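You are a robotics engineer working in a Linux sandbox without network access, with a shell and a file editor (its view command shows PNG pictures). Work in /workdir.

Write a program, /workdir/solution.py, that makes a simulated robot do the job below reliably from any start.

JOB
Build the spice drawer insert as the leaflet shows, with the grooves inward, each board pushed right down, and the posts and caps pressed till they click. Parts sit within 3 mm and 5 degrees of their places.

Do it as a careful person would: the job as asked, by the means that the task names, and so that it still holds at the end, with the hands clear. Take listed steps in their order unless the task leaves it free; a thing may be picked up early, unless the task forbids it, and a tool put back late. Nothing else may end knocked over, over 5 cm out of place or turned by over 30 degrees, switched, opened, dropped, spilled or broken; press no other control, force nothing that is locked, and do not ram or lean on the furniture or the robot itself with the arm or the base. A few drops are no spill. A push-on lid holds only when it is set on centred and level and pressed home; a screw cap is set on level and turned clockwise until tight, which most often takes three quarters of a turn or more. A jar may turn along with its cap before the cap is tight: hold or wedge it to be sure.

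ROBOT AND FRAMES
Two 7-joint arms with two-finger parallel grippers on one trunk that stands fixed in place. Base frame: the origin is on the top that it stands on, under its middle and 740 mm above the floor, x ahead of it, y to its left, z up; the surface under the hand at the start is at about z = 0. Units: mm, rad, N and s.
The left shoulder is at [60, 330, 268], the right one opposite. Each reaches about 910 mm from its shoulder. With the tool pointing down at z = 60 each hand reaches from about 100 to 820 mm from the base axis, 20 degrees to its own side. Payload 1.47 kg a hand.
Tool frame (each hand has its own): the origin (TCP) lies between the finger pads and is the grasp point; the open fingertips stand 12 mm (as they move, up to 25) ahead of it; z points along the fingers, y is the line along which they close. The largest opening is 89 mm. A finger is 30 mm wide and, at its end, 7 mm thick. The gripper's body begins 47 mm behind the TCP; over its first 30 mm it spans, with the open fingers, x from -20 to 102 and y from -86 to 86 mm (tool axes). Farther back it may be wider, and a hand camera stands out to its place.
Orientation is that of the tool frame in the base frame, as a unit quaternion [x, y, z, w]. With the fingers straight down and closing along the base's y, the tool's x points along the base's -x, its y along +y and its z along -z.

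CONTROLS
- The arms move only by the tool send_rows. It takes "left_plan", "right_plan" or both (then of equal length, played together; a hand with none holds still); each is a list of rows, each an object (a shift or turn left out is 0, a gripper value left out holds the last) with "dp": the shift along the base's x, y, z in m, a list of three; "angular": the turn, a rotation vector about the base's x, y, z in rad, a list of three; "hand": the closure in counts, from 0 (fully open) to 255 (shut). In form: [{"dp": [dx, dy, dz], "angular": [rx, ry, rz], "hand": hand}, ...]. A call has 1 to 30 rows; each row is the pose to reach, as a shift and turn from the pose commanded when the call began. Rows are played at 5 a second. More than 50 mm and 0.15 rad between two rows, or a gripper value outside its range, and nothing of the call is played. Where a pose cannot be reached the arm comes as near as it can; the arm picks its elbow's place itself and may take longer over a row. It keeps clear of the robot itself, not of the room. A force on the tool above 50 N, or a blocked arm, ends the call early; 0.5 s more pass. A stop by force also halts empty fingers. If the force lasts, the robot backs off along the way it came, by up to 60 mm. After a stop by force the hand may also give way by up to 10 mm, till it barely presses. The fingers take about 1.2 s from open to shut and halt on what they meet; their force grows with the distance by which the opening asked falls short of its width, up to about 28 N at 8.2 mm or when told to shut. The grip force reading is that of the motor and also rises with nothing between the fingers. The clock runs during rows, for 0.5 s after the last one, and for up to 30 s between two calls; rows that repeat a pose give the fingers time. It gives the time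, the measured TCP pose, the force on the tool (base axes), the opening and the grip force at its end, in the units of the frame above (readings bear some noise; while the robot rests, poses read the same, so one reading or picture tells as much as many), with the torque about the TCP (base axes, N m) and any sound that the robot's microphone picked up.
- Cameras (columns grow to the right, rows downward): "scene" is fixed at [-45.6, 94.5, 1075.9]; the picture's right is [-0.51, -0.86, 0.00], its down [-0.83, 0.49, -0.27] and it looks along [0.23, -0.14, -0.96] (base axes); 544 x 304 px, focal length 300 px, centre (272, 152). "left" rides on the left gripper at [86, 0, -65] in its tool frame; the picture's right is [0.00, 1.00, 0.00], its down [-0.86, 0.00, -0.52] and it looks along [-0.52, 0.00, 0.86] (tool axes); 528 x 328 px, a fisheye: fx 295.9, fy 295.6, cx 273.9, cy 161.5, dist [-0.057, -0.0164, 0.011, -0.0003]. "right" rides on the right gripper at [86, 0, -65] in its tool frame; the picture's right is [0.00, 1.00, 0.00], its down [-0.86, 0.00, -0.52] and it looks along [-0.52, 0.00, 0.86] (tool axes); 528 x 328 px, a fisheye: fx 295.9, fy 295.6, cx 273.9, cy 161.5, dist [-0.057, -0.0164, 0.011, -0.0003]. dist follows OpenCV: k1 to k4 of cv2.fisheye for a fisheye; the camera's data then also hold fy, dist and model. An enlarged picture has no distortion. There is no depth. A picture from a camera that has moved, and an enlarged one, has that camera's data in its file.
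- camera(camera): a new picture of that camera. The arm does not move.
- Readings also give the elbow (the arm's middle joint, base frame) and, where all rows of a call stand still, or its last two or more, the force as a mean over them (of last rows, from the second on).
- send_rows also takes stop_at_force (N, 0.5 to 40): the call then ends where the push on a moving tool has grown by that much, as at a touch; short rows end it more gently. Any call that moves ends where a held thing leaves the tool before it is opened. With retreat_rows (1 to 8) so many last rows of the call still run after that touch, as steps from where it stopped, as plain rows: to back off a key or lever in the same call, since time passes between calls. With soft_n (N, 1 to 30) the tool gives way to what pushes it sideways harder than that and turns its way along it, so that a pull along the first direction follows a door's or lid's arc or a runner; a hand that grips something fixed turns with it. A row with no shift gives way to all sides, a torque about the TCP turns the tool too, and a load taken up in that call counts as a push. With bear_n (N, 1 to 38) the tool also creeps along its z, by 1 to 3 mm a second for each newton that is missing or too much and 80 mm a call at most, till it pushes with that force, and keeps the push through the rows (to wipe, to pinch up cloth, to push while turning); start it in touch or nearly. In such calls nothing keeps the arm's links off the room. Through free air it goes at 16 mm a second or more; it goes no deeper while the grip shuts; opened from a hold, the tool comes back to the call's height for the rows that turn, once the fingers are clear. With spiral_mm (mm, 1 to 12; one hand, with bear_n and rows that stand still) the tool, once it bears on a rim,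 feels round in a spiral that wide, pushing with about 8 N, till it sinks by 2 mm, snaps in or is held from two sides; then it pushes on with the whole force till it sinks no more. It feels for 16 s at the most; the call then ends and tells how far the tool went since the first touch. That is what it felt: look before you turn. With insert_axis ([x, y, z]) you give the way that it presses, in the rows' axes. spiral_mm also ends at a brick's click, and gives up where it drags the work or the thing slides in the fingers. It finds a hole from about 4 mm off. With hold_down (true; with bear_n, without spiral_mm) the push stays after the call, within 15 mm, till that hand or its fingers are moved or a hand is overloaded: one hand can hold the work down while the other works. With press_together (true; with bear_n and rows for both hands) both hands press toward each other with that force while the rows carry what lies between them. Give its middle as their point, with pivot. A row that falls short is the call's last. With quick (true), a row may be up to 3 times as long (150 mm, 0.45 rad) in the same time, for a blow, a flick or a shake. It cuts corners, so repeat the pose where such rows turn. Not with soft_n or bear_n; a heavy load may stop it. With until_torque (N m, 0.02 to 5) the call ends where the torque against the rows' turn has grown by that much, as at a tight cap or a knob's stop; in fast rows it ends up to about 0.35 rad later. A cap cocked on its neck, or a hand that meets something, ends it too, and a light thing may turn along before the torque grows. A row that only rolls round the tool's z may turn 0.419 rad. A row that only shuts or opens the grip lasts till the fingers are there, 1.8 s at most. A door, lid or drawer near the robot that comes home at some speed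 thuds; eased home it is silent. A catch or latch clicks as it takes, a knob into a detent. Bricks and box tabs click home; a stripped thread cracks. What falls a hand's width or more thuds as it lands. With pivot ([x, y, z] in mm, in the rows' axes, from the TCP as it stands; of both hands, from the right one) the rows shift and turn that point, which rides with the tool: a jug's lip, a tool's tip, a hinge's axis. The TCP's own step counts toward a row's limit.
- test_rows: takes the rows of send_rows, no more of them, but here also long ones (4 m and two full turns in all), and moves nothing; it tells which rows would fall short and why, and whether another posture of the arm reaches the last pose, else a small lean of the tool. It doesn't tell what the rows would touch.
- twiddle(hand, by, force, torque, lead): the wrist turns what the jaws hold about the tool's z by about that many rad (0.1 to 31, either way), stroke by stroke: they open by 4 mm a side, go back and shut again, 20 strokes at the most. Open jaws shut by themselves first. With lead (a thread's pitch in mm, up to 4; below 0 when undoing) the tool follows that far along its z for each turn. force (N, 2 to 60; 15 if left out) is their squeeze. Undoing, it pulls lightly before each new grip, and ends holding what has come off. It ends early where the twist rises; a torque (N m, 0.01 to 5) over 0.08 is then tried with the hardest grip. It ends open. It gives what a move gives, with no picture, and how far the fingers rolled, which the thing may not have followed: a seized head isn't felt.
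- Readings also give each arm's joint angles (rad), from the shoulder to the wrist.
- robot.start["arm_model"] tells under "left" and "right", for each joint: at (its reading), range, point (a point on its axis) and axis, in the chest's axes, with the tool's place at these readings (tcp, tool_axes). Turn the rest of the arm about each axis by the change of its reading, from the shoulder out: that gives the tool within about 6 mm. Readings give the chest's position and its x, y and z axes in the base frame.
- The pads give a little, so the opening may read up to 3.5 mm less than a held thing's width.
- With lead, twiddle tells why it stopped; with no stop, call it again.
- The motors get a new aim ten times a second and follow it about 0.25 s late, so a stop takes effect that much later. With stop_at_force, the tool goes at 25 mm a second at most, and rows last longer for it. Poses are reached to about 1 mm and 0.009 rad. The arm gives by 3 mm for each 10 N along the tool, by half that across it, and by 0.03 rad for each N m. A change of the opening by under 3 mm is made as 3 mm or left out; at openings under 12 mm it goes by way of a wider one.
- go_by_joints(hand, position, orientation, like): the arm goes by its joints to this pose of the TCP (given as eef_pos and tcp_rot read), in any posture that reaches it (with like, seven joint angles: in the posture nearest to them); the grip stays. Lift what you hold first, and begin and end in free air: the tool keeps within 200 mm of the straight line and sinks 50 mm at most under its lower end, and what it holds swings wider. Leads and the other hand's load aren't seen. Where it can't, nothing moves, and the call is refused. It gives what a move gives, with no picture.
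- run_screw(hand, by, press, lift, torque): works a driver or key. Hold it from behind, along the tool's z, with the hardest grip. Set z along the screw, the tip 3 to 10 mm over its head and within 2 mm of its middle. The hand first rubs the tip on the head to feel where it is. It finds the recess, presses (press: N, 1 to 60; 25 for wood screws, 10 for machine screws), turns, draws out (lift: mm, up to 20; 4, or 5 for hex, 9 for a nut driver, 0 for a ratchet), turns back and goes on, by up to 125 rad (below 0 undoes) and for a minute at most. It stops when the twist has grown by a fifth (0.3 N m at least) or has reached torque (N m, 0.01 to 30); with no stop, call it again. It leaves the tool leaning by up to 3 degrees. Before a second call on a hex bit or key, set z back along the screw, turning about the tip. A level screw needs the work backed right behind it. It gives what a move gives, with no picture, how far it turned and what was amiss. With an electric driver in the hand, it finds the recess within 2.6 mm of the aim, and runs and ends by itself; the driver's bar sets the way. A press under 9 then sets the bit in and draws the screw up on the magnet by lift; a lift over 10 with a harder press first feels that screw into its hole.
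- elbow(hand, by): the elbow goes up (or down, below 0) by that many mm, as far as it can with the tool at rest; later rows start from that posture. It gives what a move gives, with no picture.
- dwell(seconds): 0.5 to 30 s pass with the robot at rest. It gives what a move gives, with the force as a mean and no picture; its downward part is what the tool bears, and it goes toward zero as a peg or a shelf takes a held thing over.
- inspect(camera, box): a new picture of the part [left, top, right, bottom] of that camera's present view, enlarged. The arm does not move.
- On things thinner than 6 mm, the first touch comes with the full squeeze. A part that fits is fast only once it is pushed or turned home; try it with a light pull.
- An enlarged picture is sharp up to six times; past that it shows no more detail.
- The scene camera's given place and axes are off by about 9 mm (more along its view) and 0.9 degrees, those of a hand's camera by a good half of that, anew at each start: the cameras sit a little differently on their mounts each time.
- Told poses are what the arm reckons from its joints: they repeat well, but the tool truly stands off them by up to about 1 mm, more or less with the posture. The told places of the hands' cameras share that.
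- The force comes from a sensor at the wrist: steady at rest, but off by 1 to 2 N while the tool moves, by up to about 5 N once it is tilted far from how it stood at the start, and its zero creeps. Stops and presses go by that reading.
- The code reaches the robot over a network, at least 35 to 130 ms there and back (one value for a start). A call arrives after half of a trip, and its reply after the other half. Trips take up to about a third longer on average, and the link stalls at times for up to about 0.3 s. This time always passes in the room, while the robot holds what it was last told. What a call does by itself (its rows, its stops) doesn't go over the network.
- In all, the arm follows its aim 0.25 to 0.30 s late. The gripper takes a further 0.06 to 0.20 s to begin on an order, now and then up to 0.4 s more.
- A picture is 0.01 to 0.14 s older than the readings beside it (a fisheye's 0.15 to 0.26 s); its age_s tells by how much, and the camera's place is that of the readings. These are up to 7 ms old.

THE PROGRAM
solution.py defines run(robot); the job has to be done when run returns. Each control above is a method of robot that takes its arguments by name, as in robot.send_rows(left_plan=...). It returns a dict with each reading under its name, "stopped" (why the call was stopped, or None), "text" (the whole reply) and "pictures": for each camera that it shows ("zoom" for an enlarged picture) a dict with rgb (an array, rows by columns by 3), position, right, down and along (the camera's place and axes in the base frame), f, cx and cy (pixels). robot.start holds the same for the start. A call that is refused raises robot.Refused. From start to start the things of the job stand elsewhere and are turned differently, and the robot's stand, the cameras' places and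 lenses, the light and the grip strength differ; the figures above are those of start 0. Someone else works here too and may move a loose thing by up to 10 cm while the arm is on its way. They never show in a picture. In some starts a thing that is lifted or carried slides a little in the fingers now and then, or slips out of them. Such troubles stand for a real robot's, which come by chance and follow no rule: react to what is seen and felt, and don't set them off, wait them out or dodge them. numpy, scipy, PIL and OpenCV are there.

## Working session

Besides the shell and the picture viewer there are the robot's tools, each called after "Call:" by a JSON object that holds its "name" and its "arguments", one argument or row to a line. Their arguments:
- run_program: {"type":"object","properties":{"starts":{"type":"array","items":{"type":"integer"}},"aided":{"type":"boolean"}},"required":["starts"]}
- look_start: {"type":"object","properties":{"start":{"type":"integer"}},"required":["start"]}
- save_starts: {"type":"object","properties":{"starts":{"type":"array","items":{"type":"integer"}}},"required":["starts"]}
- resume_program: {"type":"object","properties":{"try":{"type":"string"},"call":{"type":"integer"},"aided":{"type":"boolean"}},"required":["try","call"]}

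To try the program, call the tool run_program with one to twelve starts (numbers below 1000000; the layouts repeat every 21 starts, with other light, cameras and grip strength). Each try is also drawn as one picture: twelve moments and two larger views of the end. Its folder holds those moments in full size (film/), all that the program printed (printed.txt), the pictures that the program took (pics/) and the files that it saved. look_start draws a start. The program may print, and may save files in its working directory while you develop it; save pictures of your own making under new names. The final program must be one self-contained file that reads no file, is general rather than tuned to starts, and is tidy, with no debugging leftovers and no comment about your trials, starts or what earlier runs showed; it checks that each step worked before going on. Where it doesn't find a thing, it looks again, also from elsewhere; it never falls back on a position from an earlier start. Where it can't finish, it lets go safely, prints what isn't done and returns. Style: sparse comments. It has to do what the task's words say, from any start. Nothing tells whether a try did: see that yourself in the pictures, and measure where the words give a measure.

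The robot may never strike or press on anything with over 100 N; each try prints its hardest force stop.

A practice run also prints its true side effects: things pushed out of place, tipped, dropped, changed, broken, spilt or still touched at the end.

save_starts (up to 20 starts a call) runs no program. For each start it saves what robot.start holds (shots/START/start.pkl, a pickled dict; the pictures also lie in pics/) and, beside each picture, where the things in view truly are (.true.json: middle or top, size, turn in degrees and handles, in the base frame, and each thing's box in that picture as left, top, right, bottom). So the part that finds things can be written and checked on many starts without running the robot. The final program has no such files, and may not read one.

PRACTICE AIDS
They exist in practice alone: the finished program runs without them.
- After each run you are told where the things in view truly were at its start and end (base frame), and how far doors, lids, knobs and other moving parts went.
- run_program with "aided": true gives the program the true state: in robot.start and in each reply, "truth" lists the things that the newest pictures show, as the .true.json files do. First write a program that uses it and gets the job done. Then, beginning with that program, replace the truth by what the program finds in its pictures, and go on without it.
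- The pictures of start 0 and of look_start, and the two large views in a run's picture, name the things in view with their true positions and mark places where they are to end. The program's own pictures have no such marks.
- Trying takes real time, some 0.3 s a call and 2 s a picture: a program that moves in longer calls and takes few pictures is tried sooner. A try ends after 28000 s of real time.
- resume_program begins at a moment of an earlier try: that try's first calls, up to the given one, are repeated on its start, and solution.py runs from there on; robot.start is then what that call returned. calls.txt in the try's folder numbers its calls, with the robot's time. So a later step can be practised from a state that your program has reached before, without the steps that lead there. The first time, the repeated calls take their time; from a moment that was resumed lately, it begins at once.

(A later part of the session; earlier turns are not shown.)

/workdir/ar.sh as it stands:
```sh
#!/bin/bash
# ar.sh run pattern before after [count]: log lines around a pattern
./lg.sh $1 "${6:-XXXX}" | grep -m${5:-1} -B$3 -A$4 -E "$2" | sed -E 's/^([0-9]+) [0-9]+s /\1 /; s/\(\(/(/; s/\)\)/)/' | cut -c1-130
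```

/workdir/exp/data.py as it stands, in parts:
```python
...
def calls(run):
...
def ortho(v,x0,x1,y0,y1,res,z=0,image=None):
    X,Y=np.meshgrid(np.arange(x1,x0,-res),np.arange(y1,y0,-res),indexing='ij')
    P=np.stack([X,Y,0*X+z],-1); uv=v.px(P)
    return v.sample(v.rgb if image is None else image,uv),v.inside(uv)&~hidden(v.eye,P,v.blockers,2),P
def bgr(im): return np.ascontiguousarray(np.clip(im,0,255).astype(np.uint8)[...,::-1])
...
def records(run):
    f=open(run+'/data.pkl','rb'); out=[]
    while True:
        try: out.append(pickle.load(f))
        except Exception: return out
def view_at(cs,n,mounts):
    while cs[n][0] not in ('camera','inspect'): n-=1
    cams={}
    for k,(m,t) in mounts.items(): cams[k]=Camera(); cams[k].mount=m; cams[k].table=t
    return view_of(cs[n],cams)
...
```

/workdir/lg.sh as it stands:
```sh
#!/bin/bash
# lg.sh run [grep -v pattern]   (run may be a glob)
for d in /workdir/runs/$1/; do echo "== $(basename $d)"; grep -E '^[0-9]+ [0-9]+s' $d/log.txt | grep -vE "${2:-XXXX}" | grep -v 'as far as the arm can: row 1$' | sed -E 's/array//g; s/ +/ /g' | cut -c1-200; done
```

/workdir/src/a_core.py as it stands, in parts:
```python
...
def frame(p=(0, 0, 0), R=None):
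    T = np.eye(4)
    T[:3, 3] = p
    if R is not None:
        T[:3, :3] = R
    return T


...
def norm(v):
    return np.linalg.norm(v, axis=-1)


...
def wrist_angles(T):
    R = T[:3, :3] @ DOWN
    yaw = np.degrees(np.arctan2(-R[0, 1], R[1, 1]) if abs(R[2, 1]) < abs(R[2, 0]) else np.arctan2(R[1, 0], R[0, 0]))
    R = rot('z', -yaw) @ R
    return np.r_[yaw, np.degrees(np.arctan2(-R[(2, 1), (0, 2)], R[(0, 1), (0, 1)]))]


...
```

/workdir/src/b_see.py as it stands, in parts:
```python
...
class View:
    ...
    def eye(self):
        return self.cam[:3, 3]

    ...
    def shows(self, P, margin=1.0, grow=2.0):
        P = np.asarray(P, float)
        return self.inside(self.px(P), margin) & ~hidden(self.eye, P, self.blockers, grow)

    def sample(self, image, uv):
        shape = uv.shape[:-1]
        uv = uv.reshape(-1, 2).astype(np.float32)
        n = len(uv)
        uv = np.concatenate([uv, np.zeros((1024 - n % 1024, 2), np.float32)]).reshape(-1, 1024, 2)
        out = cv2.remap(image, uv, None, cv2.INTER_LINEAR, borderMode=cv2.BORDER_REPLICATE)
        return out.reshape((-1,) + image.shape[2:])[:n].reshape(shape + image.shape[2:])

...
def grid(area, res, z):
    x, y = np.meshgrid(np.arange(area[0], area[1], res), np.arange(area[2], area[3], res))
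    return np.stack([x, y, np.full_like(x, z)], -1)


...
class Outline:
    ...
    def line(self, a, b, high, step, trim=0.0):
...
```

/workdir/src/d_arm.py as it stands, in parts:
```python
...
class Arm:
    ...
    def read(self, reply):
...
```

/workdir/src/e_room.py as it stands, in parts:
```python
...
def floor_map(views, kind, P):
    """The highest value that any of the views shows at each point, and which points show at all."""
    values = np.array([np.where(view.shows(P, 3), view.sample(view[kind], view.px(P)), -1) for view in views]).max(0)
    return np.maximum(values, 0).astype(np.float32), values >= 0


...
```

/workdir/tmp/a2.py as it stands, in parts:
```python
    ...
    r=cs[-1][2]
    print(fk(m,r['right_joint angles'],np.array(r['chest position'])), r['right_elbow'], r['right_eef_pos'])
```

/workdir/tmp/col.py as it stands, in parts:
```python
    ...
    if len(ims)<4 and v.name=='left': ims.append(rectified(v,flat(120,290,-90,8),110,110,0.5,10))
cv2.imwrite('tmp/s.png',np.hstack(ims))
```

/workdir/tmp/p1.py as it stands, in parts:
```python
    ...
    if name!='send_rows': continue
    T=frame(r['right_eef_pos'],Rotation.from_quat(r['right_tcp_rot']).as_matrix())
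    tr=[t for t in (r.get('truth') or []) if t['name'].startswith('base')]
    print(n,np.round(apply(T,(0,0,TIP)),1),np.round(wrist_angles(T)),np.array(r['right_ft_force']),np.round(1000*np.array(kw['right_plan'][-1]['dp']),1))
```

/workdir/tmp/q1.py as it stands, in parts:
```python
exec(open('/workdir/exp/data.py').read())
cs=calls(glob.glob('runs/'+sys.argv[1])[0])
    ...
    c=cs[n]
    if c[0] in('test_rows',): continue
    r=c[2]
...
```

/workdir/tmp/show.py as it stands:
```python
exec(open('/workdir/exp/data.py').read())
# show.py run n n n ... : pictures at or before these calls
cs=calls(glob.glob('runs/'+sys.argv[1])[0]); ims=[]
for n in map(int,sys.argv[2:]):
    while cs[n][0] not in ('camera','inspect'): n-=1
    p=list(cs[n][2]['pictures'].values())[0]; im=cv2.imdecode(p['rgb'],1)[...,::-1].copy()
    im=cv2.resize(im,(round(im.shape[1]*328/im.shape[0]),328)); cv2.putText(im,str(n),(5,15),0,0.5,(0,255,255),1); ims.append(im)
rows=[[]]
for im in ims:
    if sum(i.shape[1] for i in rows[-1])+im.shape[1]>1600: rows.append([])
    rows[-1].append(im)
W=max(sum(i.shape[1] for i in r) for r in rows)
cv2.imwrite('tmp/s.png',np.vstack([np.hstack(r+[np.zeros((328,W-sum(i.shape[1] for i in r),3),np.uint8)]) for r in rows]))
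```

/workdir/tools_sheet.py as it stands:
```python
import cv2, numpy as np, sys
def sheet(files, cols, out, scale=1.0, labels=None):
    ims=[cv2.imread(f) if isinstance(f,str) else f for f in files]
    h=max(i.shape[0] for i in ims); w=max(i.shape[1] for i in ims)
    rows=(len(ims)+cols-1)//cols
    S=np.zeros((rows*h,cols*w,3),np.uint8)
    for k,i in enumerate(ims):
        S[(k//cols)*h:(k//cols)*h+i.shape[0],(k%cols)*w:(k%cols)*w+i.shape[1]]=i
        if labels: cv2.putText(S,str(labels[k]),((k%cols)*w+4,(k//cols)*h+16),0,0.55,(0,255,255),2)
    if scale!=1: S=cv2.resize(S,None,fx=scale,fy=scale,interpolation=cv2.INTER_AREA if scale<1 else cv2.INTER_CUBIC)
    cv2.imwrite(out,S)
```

View /workdir/runs/043_start25/film/11_2105s.png

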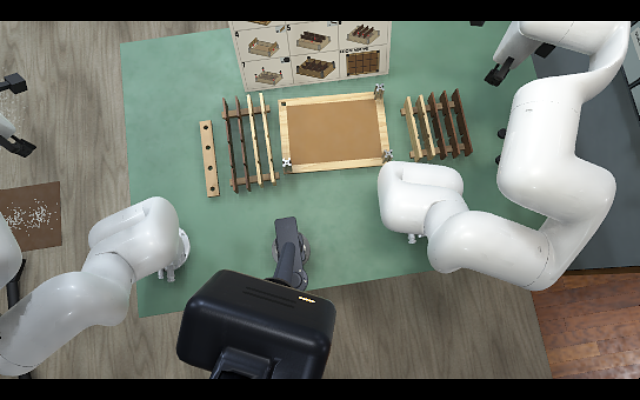

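```bash
cd /workdir && python - <<'E'
exec(open('/workdir/exp/data.py').read())
cs=calls('runs/043_start25'); rec=records('runs/043_start25'); m=rec[-1][3]
ims=[]
views=[view_at(cs,n,m) for n,c in enumerate(cs) if c[0]=='camera' and n<640]
acc=None
for v in views:
    im,ok,P=ortho(v,-250,900,-900,520,2.0)
    w=ok*np.exp(-norm(P[...,:2]-v.eye[:2])/60)
    acc=(im*w[...,None],w) if acc is None else (acc[0]+im*w[...,None],acc[1]+w)
im=bgr(acc[0]/np.maximum(acc[1],1e-12)[...,None])
for x in range(-200,900,100): cv2.line(im,(0,(900-x)//2),(12,(900-x)//2),(0,0,255),1); cv2.putText(im,str(x),(14,(900-x)//2+4),0,0.35,(0,0,255))
for y in range(-800,520,100): cv2.line(im,((520-y)//2,0),((520-y)//2,12),(0,0,255),1); cv2.putText(im,str(y),((520-y)//2-12,24),0,0.35,(0,0,255))
cv2.imwrite('tmp/s.png',im)
E
./lg.sh 043_start31 'align|lower|press|track|held|in hand|skipped' | cut -c1-150 | head -90
```

```text
== 043_start31
55 66s cal left 4 [ 281.72 -165.96 11.28] 86.43 1.0 [ 2.29 3.34 0.58 4.28 -7.43 -3.07]
81 93s cal right 6 [ 280.61 -166.73 11.74] 86.55 1.0 [ -0.72 2.5 -20.04 -0.95 2.07 -2.12]
81 93s loose [('capC', 4), ('long dividerB', 2), ('long sideB', 2), ('postL', 3), ('postS', 1), ('short dividerB', 3), ('short sideB', 2)]
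81 93s STEP 0 post
81 93s slide 123 147 (([28., 4., 0.]), ([0., 0., 0.]))
92 122s base [-5.34 5.54 0. ] 4.2 [1.0, 1.0]
92 122s slid (([-5.34, 5.54, 0. ]), ([0. , 0. , 0.07])) 150
94 122s plan right post 0 [0. 0.5 0. ] [260. 190.] [-90. -0. -0.] [-89. -0. -0.]
99 127s examine post 1 (([-1.13, -1.3 , -0.55]), 0.3)
104 133s grip post 22 22.0 [ 0.14 0.15 -0.09] [ 0.1 -0.5 -0.4]
119 150s rub 1.2 0.2 [-1.7 -1.1 7.1]
121 154s rub 1.2 0.0 [-0.4 -1.5 6.8]
123 159s rub 2.2 0.0 [ 1.5 -1.5 6.5]
125 164s rub 2.2 0.0 [-0.9 -0.2 6.7]
127 168s rub 3.4 3.0 [ 1.2 -0.8 -0.9]
132 173s heard: snap
135 177s STEP 1 post
137 177s plan right post 0 [0. 0.7 0.3] [137. 208.] [-160. -30. 0.] [-89. 60. -0.]
142 182s examine post 1 (([-1.99, -2.06, 0. ]), 4.8)
155 192s plan left post 1 [1.5 1.2 0.6] [141. 210.] [25. 52. -0.] [ 61. -38. -0.]
160 197s examine post 1 (([0.93, 1.73, 0. ]), 0.2)
165 204s grip post 22 22.0 [-0.36 0.26 -0.37] [-0.2 -0.4 0.5]
177 221s plan right post 0 [1.2 0.7 1. ] [ 307. -110.] [151. -15. 0.] [-179. -15. -0.]
182 226s examine post 1 (([-1.3 , -1.09, 0.29]), -0.1)
187 232s grip post 22 22.0 [ 0.56 -0.35 -0.54] [ 0.1 -0.5 -0.7]
192 237s SETBACK a post was let go
227 281s base [-1.79 3.09 0. ] 0.0 [0.95, 0.95, 0.64]
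227 281s loose [('capC', 4), ('long dividerB', 2), ('long sideB', 2), ('postL', 2), ('short dividerB', 3), ('short sideB', 2)]
227 281s STEP 2 post
234 302s home post -4.4 -0.9 False
236 304s SETBACK a post was not felt on its seat
271 349s base [-0.04 -0.25 0. ] 0.0 [0.97, 0.97, 0.65]
271 349s loose [('capC', 4), ('long dividerB', 2), ('long sideB', 2), ('postL', 2), ('short dividerB', 3), ('short sideB', 2)]
271 349s STEP 2 post
278 371s home post -4.3 -0.2 False
280 373s SETBACK a post was not felt on its seat
314 412s base [0.11 0.13 0. ] -0.0 [0.96, 0.96, 0.54]
314 412s loose [('capC', 4), ('long dividerB', 2), ('long sideB', 2), ('postL', 2), ('postS', 1), ('short dividerB', 3), ('short sideB', 2)]
314 412s STEP 1 post
316 412s plan right post 0 [2.5 0.5 3. ] [ 194. -292.] [180. -30. -0.] [-179. -30. -0.]
321 428s examine post 0 None
321 428s SETBACK a post is not where it was
355 467s base [-0.23 0.27 0. ] -0.1 [0.9, 0.9, 0.55]
355 467s loose [('capC', 4), ('long dividerB', 2), ('long sideB', 2), ('postL', 2), ('postS', 1), ('short dividerB', 3), ('short sideB', 2)]
355 467s STEP 1 post
380 496s drag post [ 186.96 -289.25 0. ] False 120 [-42.5 73.61 0. ]
382 502s dragged [ 134.37 -231.34 55.99] [ 0.4 -0.5 -0.5]
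384 504s left hand out of reach, approached as far as the arm can: row 3 (row 3: the arm would meet the other arm; short by 14.0 mm and 0.0 rad)
393 505s left hand out of reach, approached as far as the arm can: row 1 (row 1: the arm would meet the other arm; short by 14.0 mm and 0.0 rad)
398 512s plan right post 0 [1.2 2. 1. ] [ 144. -213.] [-90. -15. -0.] [-180. -15. -0.]
404 519s examine post 0 None
404 519s SETBACK a post is not where it was
438 557s base [-0.07 -0.63 0. ] -0.0 [0.97, 0.97, 0.53]
438 557s loose [('capC', 4), ('long dividerB', 2), ('long sideB', 2), ('postL', 3), ('short dividerB', 3), ('short sideB', 2)]
438 557s STEP 1 post
442 571s plan left post 0 [0.5 3. 0.1] [336. 246.] [-170. -30. -0.] [90. 60. -0.]
447 575s examine post 1 (([-2.36, 1.19, 0. ]), 4.6)
454 585s grip post 22 22.0 [-0.17 0.03 0.52] [-0.2 -0.2 -0.3]
482 607s plan right post 4 [1.2 0.6 2.8] [ 302. -159.] [-90. 15. 0.] [90. 15. -0.]
487 613s examine post 0 (([-0.4 , -0.76, 0.9 ]), -0.1)
492 620s grip post 22 22.0 [ 0.08 -0.03 0.28] [-0.4 -1.4 -0.6]
513 643s heard: snap
517 648s STEP 2 post
530 655s plan left post 2 [2.5 6.3 1.9] [573. 139.] [10. 45. -0.] [-120. -45. -0.]
540 663s examine post 1 (([-1.72, 0.54, 0. ]), -4.2)
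544 663s plan left post 2 [ 1.5 0.5 20. ] [553. 136.] [-174. -0. -0.] [120. -0. -0.]
558 673s examine post 1 (([ 0.06, -0.35, 0. ]), -0.2)
563 679s grip post 22 22.0 [-0.03 0.58 -0.5 ] [ 0.1 0.1 -0.4]
575 698s plan right post 0 [0. 1.1 0.4] [ 309. -166.] [120. -30. -0.] [-90. 60. 0.]
580 704s examine post 1 (([-1.3 , -0.18, 0. ]), 0.3)
587 712s grip post 22 22.0 [-0.02 0.01 0.19] [ 0. -1.4 -0.1]
596 727s plan right post 0 [0. 0.6 0. ] [302. -69.] [-90. -0. -0.] [-180. -0. -0.]
601 731s examine post 0 None
601 731s SETBACK a post is not where it was
608 742s refused go_by_joints it found no way there; nothing moved
644 787s base [-1.04 -1.68 0. ] -0.1 [0.92, 0.92, 0.66]
644 787s loose [('capC', 4), ('long dividerB', 2), ('long sideB', 2), ('postL', 1), ('postS', 1), ('short dividerB', 3), ('short sideB', 2)]
644 787s STEP 2 post
646 787s plan right post 0 [1.2 0.6 0. ] [302. -64.] [-90. 15. -0.] [-180. 15. -0.]
652 808s examine post 0 (([0.76, 2.29, 0. ]), 1.3)
657 815s grip post 22 22.0 [ 0.03 -0.01 0.6 ] [ 0. -1. 0.4]
672 833s rub 1.2 -0.2 [-2.3 -0.5 7.3]
674 838s rub 1.2 0.1 [-0.5 -1.6 5.4]
676 842s rub 2.2 0.2 [ 0. -2.6 5.7]
678 847s rub 2.2 0.3 [-1. -0.5 6.3]
680 852s rub 3.4 0.4 [ 2.2 -0.8 3.6]
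682 856s rub 3.4 0.2 [-2.3 1.6 7.5]
684 861s rub 4.6 0.7 [ 0.8 -0.7 3.9]
686 865s rub 4.6 1.3 [-3.3 0.6 6.7]
```

View /workdir/tmp/s.png

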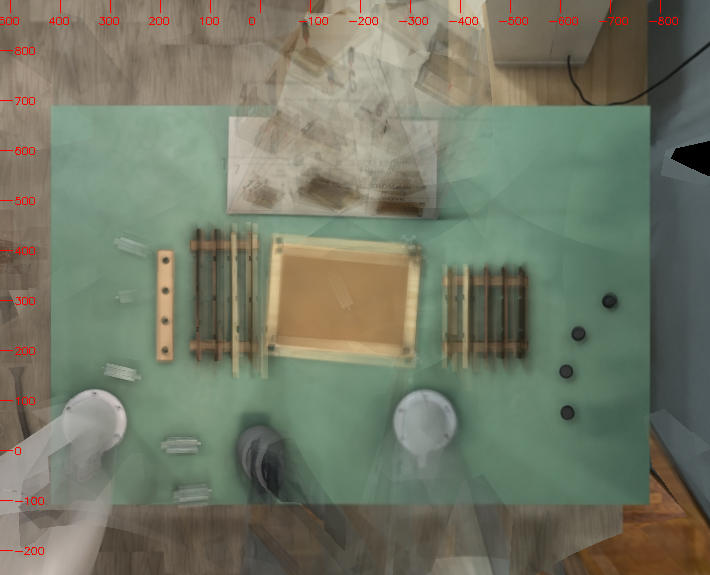

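```bash
cd /workdir && cat > tmp/edges.py <<'E'
exec(open('/workdir/exp/data.py').read())
from multiprocessing import Pool
def one(run):
    try:
        cs=calls(run); rec=records(run); m=rec[-1][3]
        views=[view_at(cs,n,m) for n,c in enumerate(cs) if c[0]=='camera' and n<82]
    except Exception as e: return run,e
    P=grid((-250,850,-900,560),3.0,0.0)
    t,seen=floor_map(views,'table',P)
    vals=np.array([np.where(v.shows(P,3),v.sample(v['table'],v.px(P)),np.nan) for v in views])
    t=np.nan_to_num(np.nanmax(vals,0))
    xs,ys=P[0,:,0],P[:,0,1]
    px=np.nanmean(np.where(seen,t,np.nan)[(ys>-700)&(ys<380)],0); py=np.nanmean(np.where(seen,t,np.nan)[:,(xs>100)&(xs<600)],1)
    return run,xs[px>0.4][[0,-1]],ys[py>0.4][[0,-1]]
import warnings; warnings.simplefilter('ignore')
with Pool(6) as p:
    for r in p.map(one,sorted(glob.glob('runs/043*')+glob.glob('runs/041*'))): print(*r)
E
timeout 500 python tmp/edges.py; ./lg.sh 043_start31 'align|lower|press|track|held|in hand|skipped|rub' | cut -c1-150 | sed -n 82,150p
```

```text
runs/041_start13 [-109.  686.] [-780.  420.]
runs/041_start15 [-109.  692.] [-780.  420.]
runs/041_start16 [-109.  689.] [-780.  420.]
runs/041_start17 [-109.  689.] [-780.  417.]
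runs/041_start19 [-58. 740.] [-783.  420.]
runs/041_start22 [-61. 740.] [-783.  420.]
runs/041_start23 [-109.  686.] [-780.  417.]
runs/041_start24 [-109.  689.] [-783.  417.]
runs/041_start25 [-109.  689.] [-780.  420.]
runs/041_start27 [-61. 740.] [-783.  423.]
runs/041_start29 [-109.  689.] [-783.  420.]
runs/041_start33 [-61. 737.] [-780.  423.]
runs/043_start25 [-109.  689.] [-780.  420.]
runs/043_start26 [-109.  689.] [-780.  420.]
runs/043_start27 [-61. 740.] [-783.  423.]
runs/043_start28 [-109.  692.] [-783.  420.]
runs/043_start30 [-109.  689.] [-780.  420.]
runs/043_start31 [-115.  689.] [-783.  420.]
runs/043_start32 [-109.  686.] [-783.  417.]
runs/043_start34 [-112.  689.] [-780.  420.]
runs/043_start35 [-109.  689.] [-780.  420.]
runs/043_start36 [-112.  689.] [-780.  420.]
runs/043_start37 [-109.  689.] [-780.  420.]
runs/043_start38 [-112.  689.] [-780.  420.]
700 879s SETBACK a post is not where it was
733 919s base [ 0.42 -0.06 0. ] 0.1 [0.97, 0.97, 0.54]
733 919s loose [('capC', 4), ('long dividerB', 2), ('long sideB', 2), ('postL', 2), ('short dividerB', 3), ('short sideB', 2)]
733 919s STEP 2 post
735 919s plan right post 0 [0. 0.6 0.5] [ 339. -177.] [150. -30. 0.] [-90. 60. 0.]
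741 939s examine post 1 (([-1.84, 0.14, 0. ]), 0.7)
748 949s grip post 22 22.0 [ 0.62 -0.2 -0.08] [ 0.4 -1.2 -0.8]
758 965s plan right post 0 [1.2 0.6 0.4] [ 304. -106.] [-180. -15. 0.] [-90. -15. 0.]
764 972s examine post 1 (([0.58, 5.88, 0.5 ]), -0.1)
769 979s grip post 22 22.0 [ 0.23 -0.19 0.4 ] [ 0.3 -0.4 -0.5]
798 1014s heard: snap
803 1019s STEP 3 post
846 1046s drag post [ 171.87 -285.83 0. ] False 330 [-9.55 54.16 0. ]
848 1050s dragged [ 149.95 -228.04 26.11] [-0.3 0.5 -0.9]
852 1052s plan right post 0 [0. 2.3 0.4] [ 154. -221.] [-50. -30. -0.] [-89. 60. 0.]
858 1059s examine post 0 None
858 1059s SETBACK a post is not where it was
893 1101s base [1.12 0.15 0. ] 0.2 [0.89, 0.89, 0.68]
893 1101s loose [('capC', 4), ('long dividerB', 2), ('long sideB', 2), ('postL', 1), ('short dividerB', 3), ('short sideB', 2)]
893 1101s STEP 3 post
958 1139s drag post [ 155.42 -266.07 0. ] False 120 [-4.34 24.62 0. ]
960 1142s dragged [ 151.23 -243.87 37.95] [ 0.9 -0.2 3.5]
968 1150s plan right post 1 [ 3.1 5.6 20.2] [ 152. -242.] [-20. 25. 0.] [151. 25. -0.]
973 1156s examine post 0 None
973 1156s SETBACK a post is not where it was
1007 1196s base [-0.46 0.36 0. ] -0.1 [0.99, 0.99, 0.68]
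1007 1196s loose [('capC', 4), ('long dividerB', 2), ('long sideB', 2), ('postL', 1), ('short dividerB', 3), ('short sideB', 2)]
1007 1196s STEP 3 post
1077 1249s drag post [ 138.99 -261.44 0. ] False 300 [-4.34 24.62 0. ]
1079 1252s dragged [ 132. -236.16 37.8 ] [1.8 1.1 5.2]
1083 1254s plan right post 0 [ 7.2 5. 20. ] [ 134. -238.] [-110. -15. 0.] [-149. -15. -0.]
1088 1257s examine post 0 None
1088 1257s SETBACK a post is not where it was
1122 1296s base [0.31 0.04 0. ] 0.1 [0.98, 0.98, 0.57]
1122 1296s loose [('capC', 4), ('long dividerB', 2), ('long sideB', 2), ('postL', 1), ('short dividerB', 3), ('short sideB', 2)]
1122 1296s STEP 3 post
1163 1346s STOP stopped in row 14 (right hand): the arm was blocked (arm near the robot's body); the commanded pose is now the measured one
1185 1371s SETBACK no post can be taken
1219 1410s base [-0.17 0.56 0. ] -0.1 [0.93, 0.93, 0.6]
1219 1410s loose [('capC', 4), ('long dividerB', 2), ('long sideB', 2), ('postL', 1), ('short dividerB', 3), ('short sideB', 2)]
1219 1410s STEP 3 post
1262 1456s STOP stopped in row 14 (right hand): the arm was blocked (arm near the robot's body); the commanded pose is now the measured one
1284 1479s SETBACK no post can be taken
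1317 1516s base [ 0. -0.37 0. ] 0.0 [0.98, 0.98, 0.56]
1317 1516s loose [('capC', 4), ('long dividerB', 2), ('long sideB', 2), ('postL', 1), ('short dividerB', 3), ('short sideB', 2)]
1317 1516s STEP 3 post
1358 1567s drag post [ 128.3 -264.64 0. ] False 270 [ 8.55 23.49 0. ]
1360 1570s dragged [ 145.62 -245.11 36.25] [-0.4 0.4 6.1]
1368 1578s plan left post 1 [10.2 3. 20. ] [ 137. -241.] [70. 45. 0.] [121. 45. -0.]
1374 1588s examine post 0 None
1374 1588s SETBACK a post is not where it was
1376 1590s left hand out of reach, approached as far as the arm can: row 1 (row 1: the arm would meet the other arm; short by 11.0 mm and 0.0 rad)
1414 1633s base [-0.18 0.52 0. ] 0.0 [0.9, 0.9, 0.64]
1414 1633s loose [('capC', 4), ('long dividerB', 2), ('long sideB', 2), ('postL', 1), ('short dividerB', 3), ('short sideB', 2)]
1414 1633s STEP 3 post
1455 1686s drag post [ 129. -266.32 0. ] False 330 [-35.35 42.13 0. ]
1457 1689s STOP stopped in row 9 (right hand): the force on the tool passed its limit at 50 N (the readings are from after the stop); the commanded po
1457 1689s SETBACK stopped in row 9 (right hand): the force on the tool passed its limit at 50 N (the readings are from after the stop); the commanded
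1459 1692s STEP 3 post
1459 1692s SETBACK no post can be taken
1493 1734s base [ 0.27 -0.64 0. ] -0.0 [0.98, 0.98, 0.56]
1493 1734s loose [('capC', 4), ('long dividerB', 2), ('long sideB', 2), ('postL', 1), ('short dividerB', 3), ('short sideB', 2)]
1493 1734s STEP 3 post
1501 1745s SETBACK no post can be taken
1531 1782s base [-0.22 0.06 0. ] 0.0 [0.98, 0.98, 0.62]
1531 1782s loose [('capC', 4), ('long dividerB', 2), ('long sideB', 2), ('postL', 1), ('short dividerB', 3), ('short sideB', 2)]
1531 1782s STEP 3 post
1534 1782s plan right post 0 [ 8.5 4. 20. ] [ 118. -251.] [-110. -30. -0.] [-149. -30. -0.]
1542 1806s examine post 1 (([-0.02, -1.86, 0. ]), 2.6)
```

```bash
cd /workdir && python tmp/show.py 043_start31 320 321 403 404 857 858 972 973 1087 1088; python - <<'E'
exec(open('/workdir/exp/data.py').read())
cs=calls('runs/043_start31'); last=None
for n,c in enumerate(cs):
    if n>185 and isinstance(c[2],dict) and c[2].get('truth'):
        s=[(t['centre'],t['yaw'],t['tilt']) for t in c[2]['truth'] if t['name']=='corner post' and t['centre'][0]<220 and t['centre'][1]<-150 and abs(t['centre'][2]-39)>0.5]
        if s and s!=last: print(n,c[0],s); last=s
E
```

```text
191 send_rows [([212.0, -292.0, 94.0], -90.0, 0)]
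192 send_rows [([199.0, -290.0, 44.0], -90.0, 20)]
380 send_rows [([199.0, -291.0, 44.0], -90.0, 20)]
381 send_rows [([199.0, -292.0, 44.0], -89.0, 20)]
382 send_rows [([166.0, -279.0, 14.0], -124.0, 97)]
498 send_rows [([166.0, -279.0, 14.0], -124.0, 97), ([210.0, -288.0, 94.0], -89.0, 1)]
502 send_rows [([166.0, -279.0, 14.0], -124.0, 97), ([211.0, -288.0, 53.0], -89.0, 1)]
505 send_rows [([166.0, -279.0, 14.0], -124.0, 97), ([211.0, -290.0, 53.0], -89.0, 1)]
508 send_rows [([166.0, -279.0, 14.0], -124.0, 97), ([210.0, -290.0, 53.0], -89.0, 1)]
509 send_rows [([166.0, -279.0, 14.0], -124.0, 97), ([210.0, -290.0, 40.0], -89.0, 1)]
510 send_rows [([166.0, -279.0, 14.0], -125.0, 97), ([211.0, -290.0, 40.0], -89.0, 1)]
511 send_rows [([166.0, -279.0, 14.0], -125.0, 97), ([211.0, -290.0, 40.0], -90.0, 0)]
513 send_rows [([166.0, -279.0, 14.0], -125.0, 97)]
514 send_rows [([165.0, -280.0, 14.0], -126.0, 97)]
791 send_rows [([165.0, -279.0, 14.0], -126.0, 96)]
848 send_rows [([153.0, -262.0, 13.0], -122.0, 90)]
849 send_rows [([152.0, -263.0, 11.0], -42.0, 90)]
850 send_rows [([152.0, -263.0, 11.0], -40.0, 90)]
958 send_rows [([152.0, -263.0, 11.0], 61.0, 90)]
960 send_rows [([142.0, -261.0, 13.0], 63.0, 90)]
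961 send_rows [([142.0, -262.0, 11.0], -41.0, 90)]
1077 send_rows [([142.0, -262.0, 11.0], -131.0, 90)]
1078 send_rows [([142.0, -262.0, 11.0], 58.0, 90)]
1079 send_rows [([136.0, -258.0, 14.0], 63.0, 90)]
1080 send_rows [([132.0, -264.0, 11.0], -36.0, 90)]
1358 send_rows [([132.0, -263.0, 11.0], 48.0, 90)]
1359 send_rows [([132.0, -263.0, 11.0], 56.0, 90)]
1360 send_rows [([132.0, -265.0, 12.0], 70.0, 90)]
1361 send_rows [([131.0, -265.0, 11.0], -36.0, 90)]
1455 send_rows [([132.0, -265.0, 11.0], 41.0, 90)]
1456 send_rows [([132.0, -265.0, 11.0], 53.0, 90)]
1457 send_rows [([118.0, -247.0, 11.0], -20.0, 90)]
1458 send_rows [([120.0, -249.0, 11.0], 51.0, 90)]
1459 send_rows [([120.0, -250.0, 11.0], -33.0, 90)]
1545 send_rows [([128.0, -229.0, 11.0], -80.0, 90)]
1546 send_rows [([142.0, -193.0, 11.0], -27.0, 90)]
```

View /workdir/tmp/s.png

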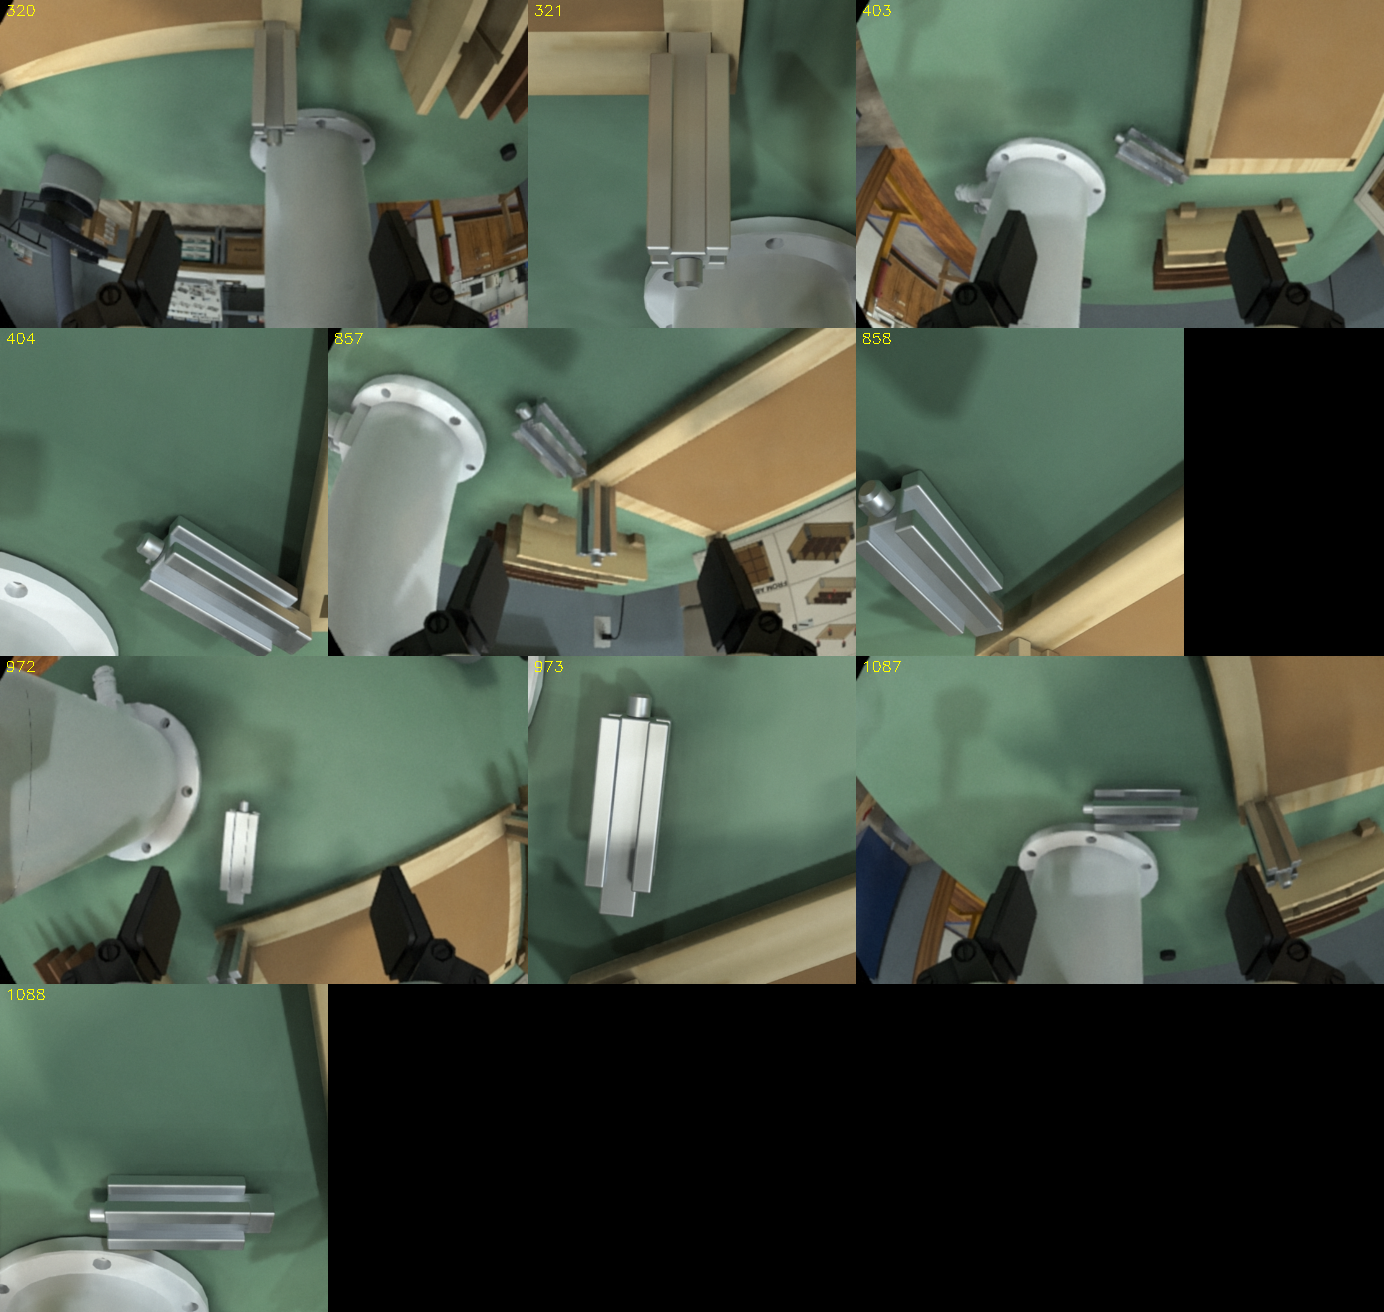

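```bash
cd /workdir && cat > tmp/mv.py <<'E'
exec(open('/workdir/exp/data.py').read())
# mv.py run n: things whose true place changes in the calls before n
cs=calls(glob.glob('runs/'+sys.argv[1])[0]); n=int(sys.argv[2]); back=int(sys.argv[3]) if len(sys.argv)>3 else 8
last=None
for k in range(n-back,n+1):
    r=cs[k][2]
    if isinstance(r,dict) and r.get('truth'):
        s={(t['name'],tuple(t['centre']),t['tilt']) for t in r['truth']}
        if last is not None and s!=last and cs[k][0] not in('camera',): print(k,cs[k][0],'gone',sorted(last-s)[:3],'new',sorted(s-last)[:3])
        last=s
E
for s in 28 32 34 37; do ./ar.sh 043_start$s 'did not close' 3 0 3; for n in $(grep 'SETBACK the fingers did not close' runs/043_start$s/log.txt | cut -d' ' -f1); do python tmp/mv.py 043_start$s $n 6; done; done
```

```text
432 plan left post 0 [0.5 1. 0.1] [209. 323.] [-130. -30. -0.] [109. 60. 0.]
437 examine post 1 ([-2.06, -1.2 , 0. ]), 3.9)
442 grip post 22 0.0 [ 0.09 0.19 -0.57] [0. 0.5 0. ]
442 SETBACK the fingers did not close on a post
440 send_rows gone [('corner post', (198.0, 312.0, 11.0), 90)] new [('corner post', (247.0, 293.0, 11.0), 90)]
441 send_rows gone [('corner post', (247.0, 293.0, 11.0), 90)] new [('corner post', (287.0, 276.0, 11.0), 90)]
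236 plan left post 0 [ 1.5 0.7 20. ] [528. 194.] [-130. -0. -0.] [120. -0. -0.]
241 examine post 1 ([0.86, 1.15, 0. ]), 2.6)
246 grip post 22 0.0 [ 0.1 0.05 -0.26] [-0.3 0.5 0.1]
246 SETBACK the fingers did not close on a post
244 send_rows gone [('corner post', (528.0, 196.0, 11.0), 90)] new [('corner post', (552.0, 153.0, 11.0), 90)]
245 send_rows gone [('corner post', (552.0, 153.0, 11.0), 90)] new [('corner post', (571.0, 118.0, 11.0), 90)]
179 plan left post 2 [0.5 2. 0.1] [418. 269.] [-60. -30. -0.] [89. 60. 0.]
185 examine post 1 ([1.25, 0.42, 0. ]), 4.5)
192 grip post 22 0.0 [-0.13 -0.03 -0.19] [-0.3 0.1 0.4]
192 SETBACK the fingers did not close on a post
395 plan left post 0 [0.5 0.9 0.1] [347. 348.] [-96. -30. -0.] [108. 60. -0.]
400 examine post 1 ([-0.04, -0.4 , 0. ]), 0.3)
407 grip post 22 0.0 [0.38 0.11 0.03] [-0.4 -0.5 0. ]
407 SETBACK the fingers did not close on a post
404 send_rows gone [('corner post', (345.0, 335.0, 11.0), 90)] new [('corner post', (289.0, 331.0, 11.0), 90)]
405 send_rows gone [('corner post', (289.0, 331.0, 11.0), 90)] new [('corner post', (269.0, 329.0, 11.0), 90)]
```

```bash
cd /workdir && ./ar.sh 043_start35 'SETBACK the right arm fell' 5 1 6; echo; ./ar.sh 043_start30 'found no seat' 14 3; echo; ./ar.sh 043_start28 'SETBACK a board did not enter' 30 3
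```

```text
228 align [ -0.5 -0.17 -40.59] [ 1.71 -2.18 -3.52]
232 held post [ 1 0 -1] yaw 0 tilt 0
232 track [-0.29 -0.41 0. ] 0.08 1.0
232 align [-0.03 -0.2 -0.4 ] [ 2.53 -1.46 -2.26]
233 right hand out of reach, approached as far as the arm can: row 2 (row 2: the arm would meet the robot's body; short by 4.0 mm 
233 SETBACK the right arm fell short
234 STEP 1 post
--
258 align [ 0.2 -0.16 -40.8 ] [ 0.02 -3.26 -5.38]
262 held post [ 2 -1 -1] yaw 0 tilt 0
262 track [0.06 0.43 0. ] 0.0 0.99
262 align [ 0.02 0.24 -0.03] [1.06 0.99 0.29]
263 right hand out of reach, approached as far as the arm can: row 2 (row 2: the arm would meet the robot's body; short by 4.0 mm 
263 SETBACK the right arm fell short
269 skipped view [150. 212.47 325.92] 0
--
320 align [ -0.33 -1.36 -41.04] [ 0.1 -0.62 -2.04]
324 held post [2 0 0] yaw 0 tilt 0
324 track [ 0.1 -0.03 0. ] 0.1 1.0
324 align [ 0.46 0.01 -0.13] [ 0.17 -0.51 -0.66]
325 right hand out of reach, approached as far as the arm can: row 2 (row 2: the arm would meet the robot's body; short by 4.0 mm 
325 SETBACK the right arm fell short
330 lower 17.5 [-0.2 0.1 1.6] [-0.07 0.03 -0.01] False
--
350 align [ -0.32 -0.51 -40.47] [ 1.86 0.44 -3.51]
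354 held post [1 0 0] yaw 0 tilt 0
354 track [0.24 0.12 0. ] 0.01 1.0
354 align [-0.14 -0.32 0.11] [ 1.68 0.15 -3.11]
355 right hand out of reach, approached as far as the arm can: row 2 (row 2: the arm would meet the robot's body; short by 6.0 mm 
355 SETBACK the right arm fell short
356 STEP 1 post
--
430 align [ -0.28 -0.85 -40.76] [-1.14 1.42 -1.97]
434 held post [0 0 1] yaw 0 tilt 0
434 track [-0.36 -0.02 0. ] 0.04 1.0
434 align [-0.08 -0.2 -0.03] [-0.82 1.76 -1.2 ]
435 right hand out of reach, approached as far as the arm can: row 3 (row 3: the arm would meet the robot's body; short by 7.0 mm 
435 SETBACK the right arm fell short
436 STEP 1 post

197 align [ 0.07 -0.01 0.42] [ 0.66 -3.83 -0.62]
198 lower 7.4 [ 0. -0.3 0.5] [-0.04 0.01 0. ] False
199 press 69.6 [-0.8 -2.3 6. ] False [0.2 0.3]
200 press 69.5 [-3.3 -3.7 11.9] False [0.1 0. ]
201 press 69.4 [-2.3 -3.9 15.7] False [-0.1 -0.1]
202 press 69.4 [-1.4 -4.1 19.7] False [-0.2 -0.3]
203 press 69.3 [-2. -5. 24.4] False [-0.1 -0.5]
204 press 68.8 [-3.3 -5.9 28.3] False [ 0. -1.]
205 press 65.1 [ 2.9 -4.3 22.4] False [-0.2 -2.1]
206 press 61.8 [ 3. -5.1 21.3] False [ 0.1 -3. ]
207 press 57.7 [ 1.5 -5.7 17.4] False [ 0.7 -3.5]
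208 press 57.4 [ -0.6 -11.8 26.8] False [ 0.8 -3.4]
209 press 55.6 [ -0.3 -10.2 24.6] False [ 0.8 -4. ]
210 press 49.4 [1.1 2.3 3. ] False [-0.1 -3.1]
210 SETBACK a post found no seat
216 skipped view [150. 212.47 325.92] 0
226 held post [ 1 0 -14] yaw 0 tilt 68
230 held post [ 1 0 -14] yaw 0 tilt 68

754 align [ -0.1 -0.14 -24.92] [ 0.66 -2.07 5.69]
758 held long side [0 0 0] yaw 0 tilt 0
758 track [-0.45 -1.29 0. ] -0.08 0.96
758 in hand [-0.11 0.09 -0. ] [ 0. 0. -1.38] 0.83
758 align [ 0.05 -1.26 0.16] [ 0.51 -2.27 -5.83]
761 held long side [ 0 -1 0] yaw 0 tilt 0
761 track [0.37 1.9 0. ] 0.07 0.83
761 in hand [ 0.09 0.03 -0. ] [ 0. 0. -0.5] 0.83
761 align [-0.4 2.09 0.16] [ 0.59 -2.23 3.31]
770 probe 1 [ -1.2 0. 0. 6. -12. ]
773 abut [ 2.4 0. 0. 6. -12. ] [ 2.9 -0.28 -0.8 ]
779 probe -1 [1.2 0. 0. 6. 0. ]
781 lower -0.2 [-0.2 -1.1 3.8] [0.01 0.3 0.12] False
782 press 68.5 [-2.6 -1.3 9.4] False [0.1 0. ]
783 press 68.5 [-1.1 -2.6 11.7] False [0.1 0. ]
784 press 68.5 [-1.8 -1.7 14.2] False [0.1 0. ]
787 STEP 6 short side
789 plan right short side 0 [0. 3.7 1.2] [ 287. -381.] [180. -0. -0.] [-100. -0. -0.]
798 grip short side 8 8.0 [-0.09 -0.13 -0.29] [ 0.8 -0.2 -0.1]
804 held short side [ 1 0 16] yaw 0 tilt 6
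804 track [ 1.3 -0.49 0. ] 0.06 0.79
804 in hand [-1.59 -0.48 -0. ] [ 0. -0. 0.17] 0.72
804 align [ 1.43 1.3 -25.03] [ 2.44 -2.02 -0.26]
808 held short side [ 3 1 16] yaw 0 tilt 6
808 track [ 0.55 -0.05 0. ] -0.17 0.76
808 in hand [-0. -0.04 -0. ] [-0. -0. -0.78] 0.5
808 align [ 0.24 -0.06 -0.29] [-4.89 -0.56 -2.67]
815 rests 1 [ -1.2 0. 0. 3.6 -12. ] 1.8 9.5
816 rests 1 [ -1.2 1. 0. 3.6 -12. ] 4.0 4.4
818 probe 1 [ -1.2 -1. 0. 6. -12. ]
818 SETBACK a board did not enter its grooves
819 STEP 6 short side
823 lower 19.2 [ 0.1 -0.4 0.2] [-0.01 0. -0.01] False
824 press 81.2 [ 0.4 -0.2 4.3] False [-0.5 0. ]
```

```bash
cd /workdir && ./lg.sh 043_start35 'held|track|align|skipped|press|rub' | sed -n 1,75p | cut -c1-150; python - <<'E'
exec(open('/workdir/exp/data.py').read())
cs=calls('runs/043_start35')
for n in list(range(205,234)):
    c=cs[n]; r=c[2]
    if c[0]=='test_rows': print(n,c[0],len(list(c[1].values())[0]),r['text'][:200].replace('\n',' '))
    elif 'right_plan' in c[1] or c[1].get('hand')=='right': print(n,c[0],r['right_eef_pos'],np.round(wrist_angles(frame(R=Rotation.from_quat(r['right_tcp_rot']).as_matrix()))),r['right_joint angles'],r['right_elbow'])
E
```

```text
== 043_start35
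55 68s cal left 4 [ 317.94 -187.61 12.17] 102.29 1.0 [ 0.92 2.48 -5.44 -1.61 2.02 0.93]
82 99s cal right 6 [ 317.57 -186.99 10.78] 102.4 1.0 [ 5.4 1.5 0.31 9.77 14.96 -0.61]
82 99s loose [('capC', 4), ('long dividerB', 2), ('long sideB', 2), ('postL', 4), ('short dividerB', 3), ('short sideB', 2)]
82 99s STEP 0 post
85 99s plan right post 0 [1. 0.6 0.1] [471. 258.] [-170. 52. 0.] [-138. -38. 0.]
93 128s examine post 1 (([1.31, 2. , 0. ]), 3.7)
98 134s grip post 22 22.1 [ 1.85 0.25 -1.17] [-0.2 -0.3 0.2]
103 143s lower 19.4 [0.3 0.5 1.7] [ 0.02 -0.07 0.03] False
110 152s plan right post 0 [0. 0.5 0. ] [ 318. -187.] [-138. -0. -0.] [-78. -0. -0.]
115 156s examine post 0 (([1.37, 0.34, 1.09]), 0.0)
120 163s grip post 22 22.1 [-0.31 0.42 -0.24] [0.1 0. 0.7]
131 174s lower 10.6 [ 0.3 -0.2 -0.3] [ 0.02 0.06 -0.01] False
133 179s lower 2.4 [ 1.4 -0.5 0.5] [-0.01 -0.08 0.01] False
137 182s heard: snap
141 187s STEP 1 post
143 187s plan right post 0 [0. 2.9 0.3] [386. 301.] [ 10. -30. 0.] [-78. 60. -0.]
148 193s examine post 1 None
148 193s SETBACK a post is not where it was
183 239s base [ 0.38 -1.3 0. ] 0.2 [0.99, 0.99, 0.99]
183 239s loose [('capC', 4), ('long dividerB', 2), ('long sideB', 2), ('postL', 3), ('short dividerB', 3), ('short sideB', 2)]
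183 239s STEP 1 post
187 254s plan left post 0 [0.5 4.8 0.1] [385. 301.] [ 10. -30. 0.] [103. 60. 0.]
192 260s examine post 1 (([1.67, 1.59, 0. ]), 0.8)
199 269s grip post 22 22.1 [ 0.11 0.32 -0.47] [ 0.3 -0.1 -0.3]
205 281s lower 20.0 [1.6 0.6 1.4] [ 0.1 0.06 -0.13] False
212 291s plan right post 0 [0. 0.5 1.9] [ 319. -188.] [-167. -0. -0.] [103. -0. -0.]
217 296s examine post 1 (([-2.1 , 0.92, -1.16]), -0.1)
222 303s grip post 22 22.1 [-0.46 -0.28 -0.57] [0.4 0.2 0.5]
233 315s right hand out of reach, approached as far as the arm can: row 2 (row 2: the arm would meet the robot's body; short by 4.0 mm and 0.0 rad)
233 315s SETBACK the right arm fell short
234 317s STEP 1 post
238 323s lower 17.1 [0.5 0.8 0.4] [-0.07 0.03 0.01] False
242 326s plan right post 0 [0. 0.5 1.9] [ 318. -189.] [-167. -0. -0.] [103. -0. -0.]
247 329s examine post 1 (([-0.03, 0.38, -1.18]), -0.4)
252 336s grip post 22 22.1 [ 0.27 0.02 -0.12] [0. 0.3 0.5]
263 348s right hand out of reach, approached as far as the arm can: row 2 (row 2: the arm would meet the robot's body; short by 4.0 mm and 0.0 rad)
263 348s SETBACK the right arm fell short
295 386s base [0.01 0.29 0. ] 0.1 [1.0, 1.0, 0.06]
295 386s STEP 1 post
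300 398s lower 16.1 [-0.2 0.1 1.6] [-0.03 0.07 0. ] False
304 401s plan right post 0 [0. 0.5 1.9] [ 319. -188.] [-167. -0. -0.] [103. -0. -0.]
309 403s examine post 1 (([ 0.52, -0.2 , -1.57]), -0.3)
314 410s grip post 22 22.1 [-0.03 0.05 0.69] [0.2 0.5 0.6]
325 422s right hand out of reach, approached as far as the arm can: row 2 (row 2: the arm would meet the robot's body; short by 4.0 mm and 0.0 rad)
325 422s SETBACK the right arm fell short
330 430s lower 17.5 [-0.2 0.1 1.6] [-0.07 0.03 -0.01] False
332 433s STEP 1 post
334 433s plan right post 0 [0. 0.5 1.9] [ 319. -189.] [-167. -0. -0.] [103. -0. -0.]
339 436s examine post 1 (([ 0.51, 0.09, -0.75]), -0.7)
344 443s grip post 22 22.1 [ 0.03 0.04 -0.21] [ 0.7 -0.3 1. ]
355 455s right hand out of reach, approached as far as the arm can: row 2 (row 2: the arm would meet the robot's body; short by 6.0 mm and 0.0 rad)
355 455s SETBACK the right arm fell short
356 457s STEP 1 post
360 463s lower 17.3 [0.1 0.4 2. ] [-0.11 0.13 0. ] False
364 466s plan right post 0 [0. 0.5 1.9] [ 318. -189.] [-168. -0. -0.] [102. -0. -0.]
369 469s examine post 1 (([-0.55, -0.52, -1.11]), -0.8)
374 476s grip post 22 22.1 [ 0.3 0.19 -0.53] [0.4 0.2 1. ]
378 481s SETBACK a post slipped out of the fingers
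412 523s base [0.13 0.29 0. ] -0.0 [0.99, 0.99, 0.97]
412 523s loose [('capC', 4), ('long dividerB', 2), ('long sideB', 2), ('postL', 2), ('postS', 1), ('short dividerB', 3), ('short sideB', 2)]
412 523s STEP 1 post
414 523s plan right post 0 [0. 1.2 4.6] [ 289. -294.] [-150. -0. -0.] [-168. -0. -0.]
419 540s examine post 1 (([0.69, 3.64, 0.54]), 3.2)
424 547s grip post 22 22.1 [0.02 0.3 0.03] [0.4 0.8 1.1]
435 560s right hand out of reach, approached as far as the arm can: row 3 (row 3: the arm would meet the robot's body; short by 7.0 mm and 0.0 rad)
435 560s SETBACK the right arm fell short
436 562s STEP 1 post
439 564s SETBACK a post slipped out of the fingers
472 602s base [0.36 0.41 0. ] 0.0 [1.0, 1.0, 0.49, 0.4]
472 602s loose [('capC', 4), ('long dividerB', 2), ('long sideB', 2), ('postL', 3), ('short dividerB', 3), ('short sideB', 2)]
472 602s STEP 1 post
475 602s plan right post 2 [ 1. 2.2 20. ] [523. 139.] [-80. -0. -0.] [-137. -0. -0.]
481 623s examine post 1 (([0.66, 1.15, 0. ]), 1.3)
486 630s grip post 22 22.1 [-0.11 -0.24 -0.21] [0.1 0.9 1.4]
208 test_rows 26 every row is in reach
211 test_rows 17 every row is in reach
212 test_rows 29 every row is in reach
213 test_rows 15 every row is in reach
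214 send_rows [318.4, -188.8, 142.4] [-167.   -0.   -0.] [-0.216, -0.641, 0.721, 2.742, 0.501, 0.972, -0.122] [-72.9, -265.1, 526.8]
218 test_rows 5 every row is in reach
219 send_rows [318.5, -189.1, 142.7] [-167.    0.   -0.] [-0.216, -0.642, 0.719, 2.744, 0.501, 0.974, -0.124] [-73.1, -265.2, 526.1]
220 send_rows [316.9, -187.6, 113.7] [-167.    0.    0.] [-0.22, -0.569, 0.775, 2.789, 0.524, 0.852, -0.112] [-55.1, -267.1, 534.8]
221 send_rows [316.9, -188.2, 70.9] [-167.    0.    0.] [-0.26, -0.408, 0.862, 2.836, 0.524, 0.646, -0.089] [-12.0, -270.3, 550.9]
222 send_rows [317.0, -188.1, 71.1] [-167.    0.    0.] [-0.26, -0.408, 0.862, 2.836, 0.524, 0.646, -0.089] [-11.9, -270.0, 550.0]
223 send_rows [316.9, -188.3, 101.7] [-167.    0.    0.] [-0.237, -0.536, 0.81, 2.805, 0.539, 0.799, -0.119] [-46.0, -265.1, 538.1]
224 test_rows 17 every row is in reach
225 test_rows 15 every row is in reach
226 send_rows [255.3, -341.4, 116.6] [103.  -0.   0.] [-0.576, -1.108, 0.627, 3.06, 0.606, 1.178, 0.829] [-127.0, -172.0, 436.8]
229 send_rows [255.7, -341.4, 116.6] [103.   0.   0.] [-0.576, -1.107, 0.632, 3.058, 0.606, 1.175, 0.829] [-127.0, -172.0, 436.8]
230 send_rows [254.9, -341.5, 76.2] [103.   0.   0.] [-0.325, -0.867, 0.424, 3.152, 0.424, 0.86, 1.023] [-116.0, -247.9, 493.7]
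233 send_rows [254.9, -341.8, 72.0] [103.   0.   0.] [-0.323, -0.843, 0.429, 3.157, 0.431, 0.831, 1.021] [-110.1, -250.0, 498.9]
```

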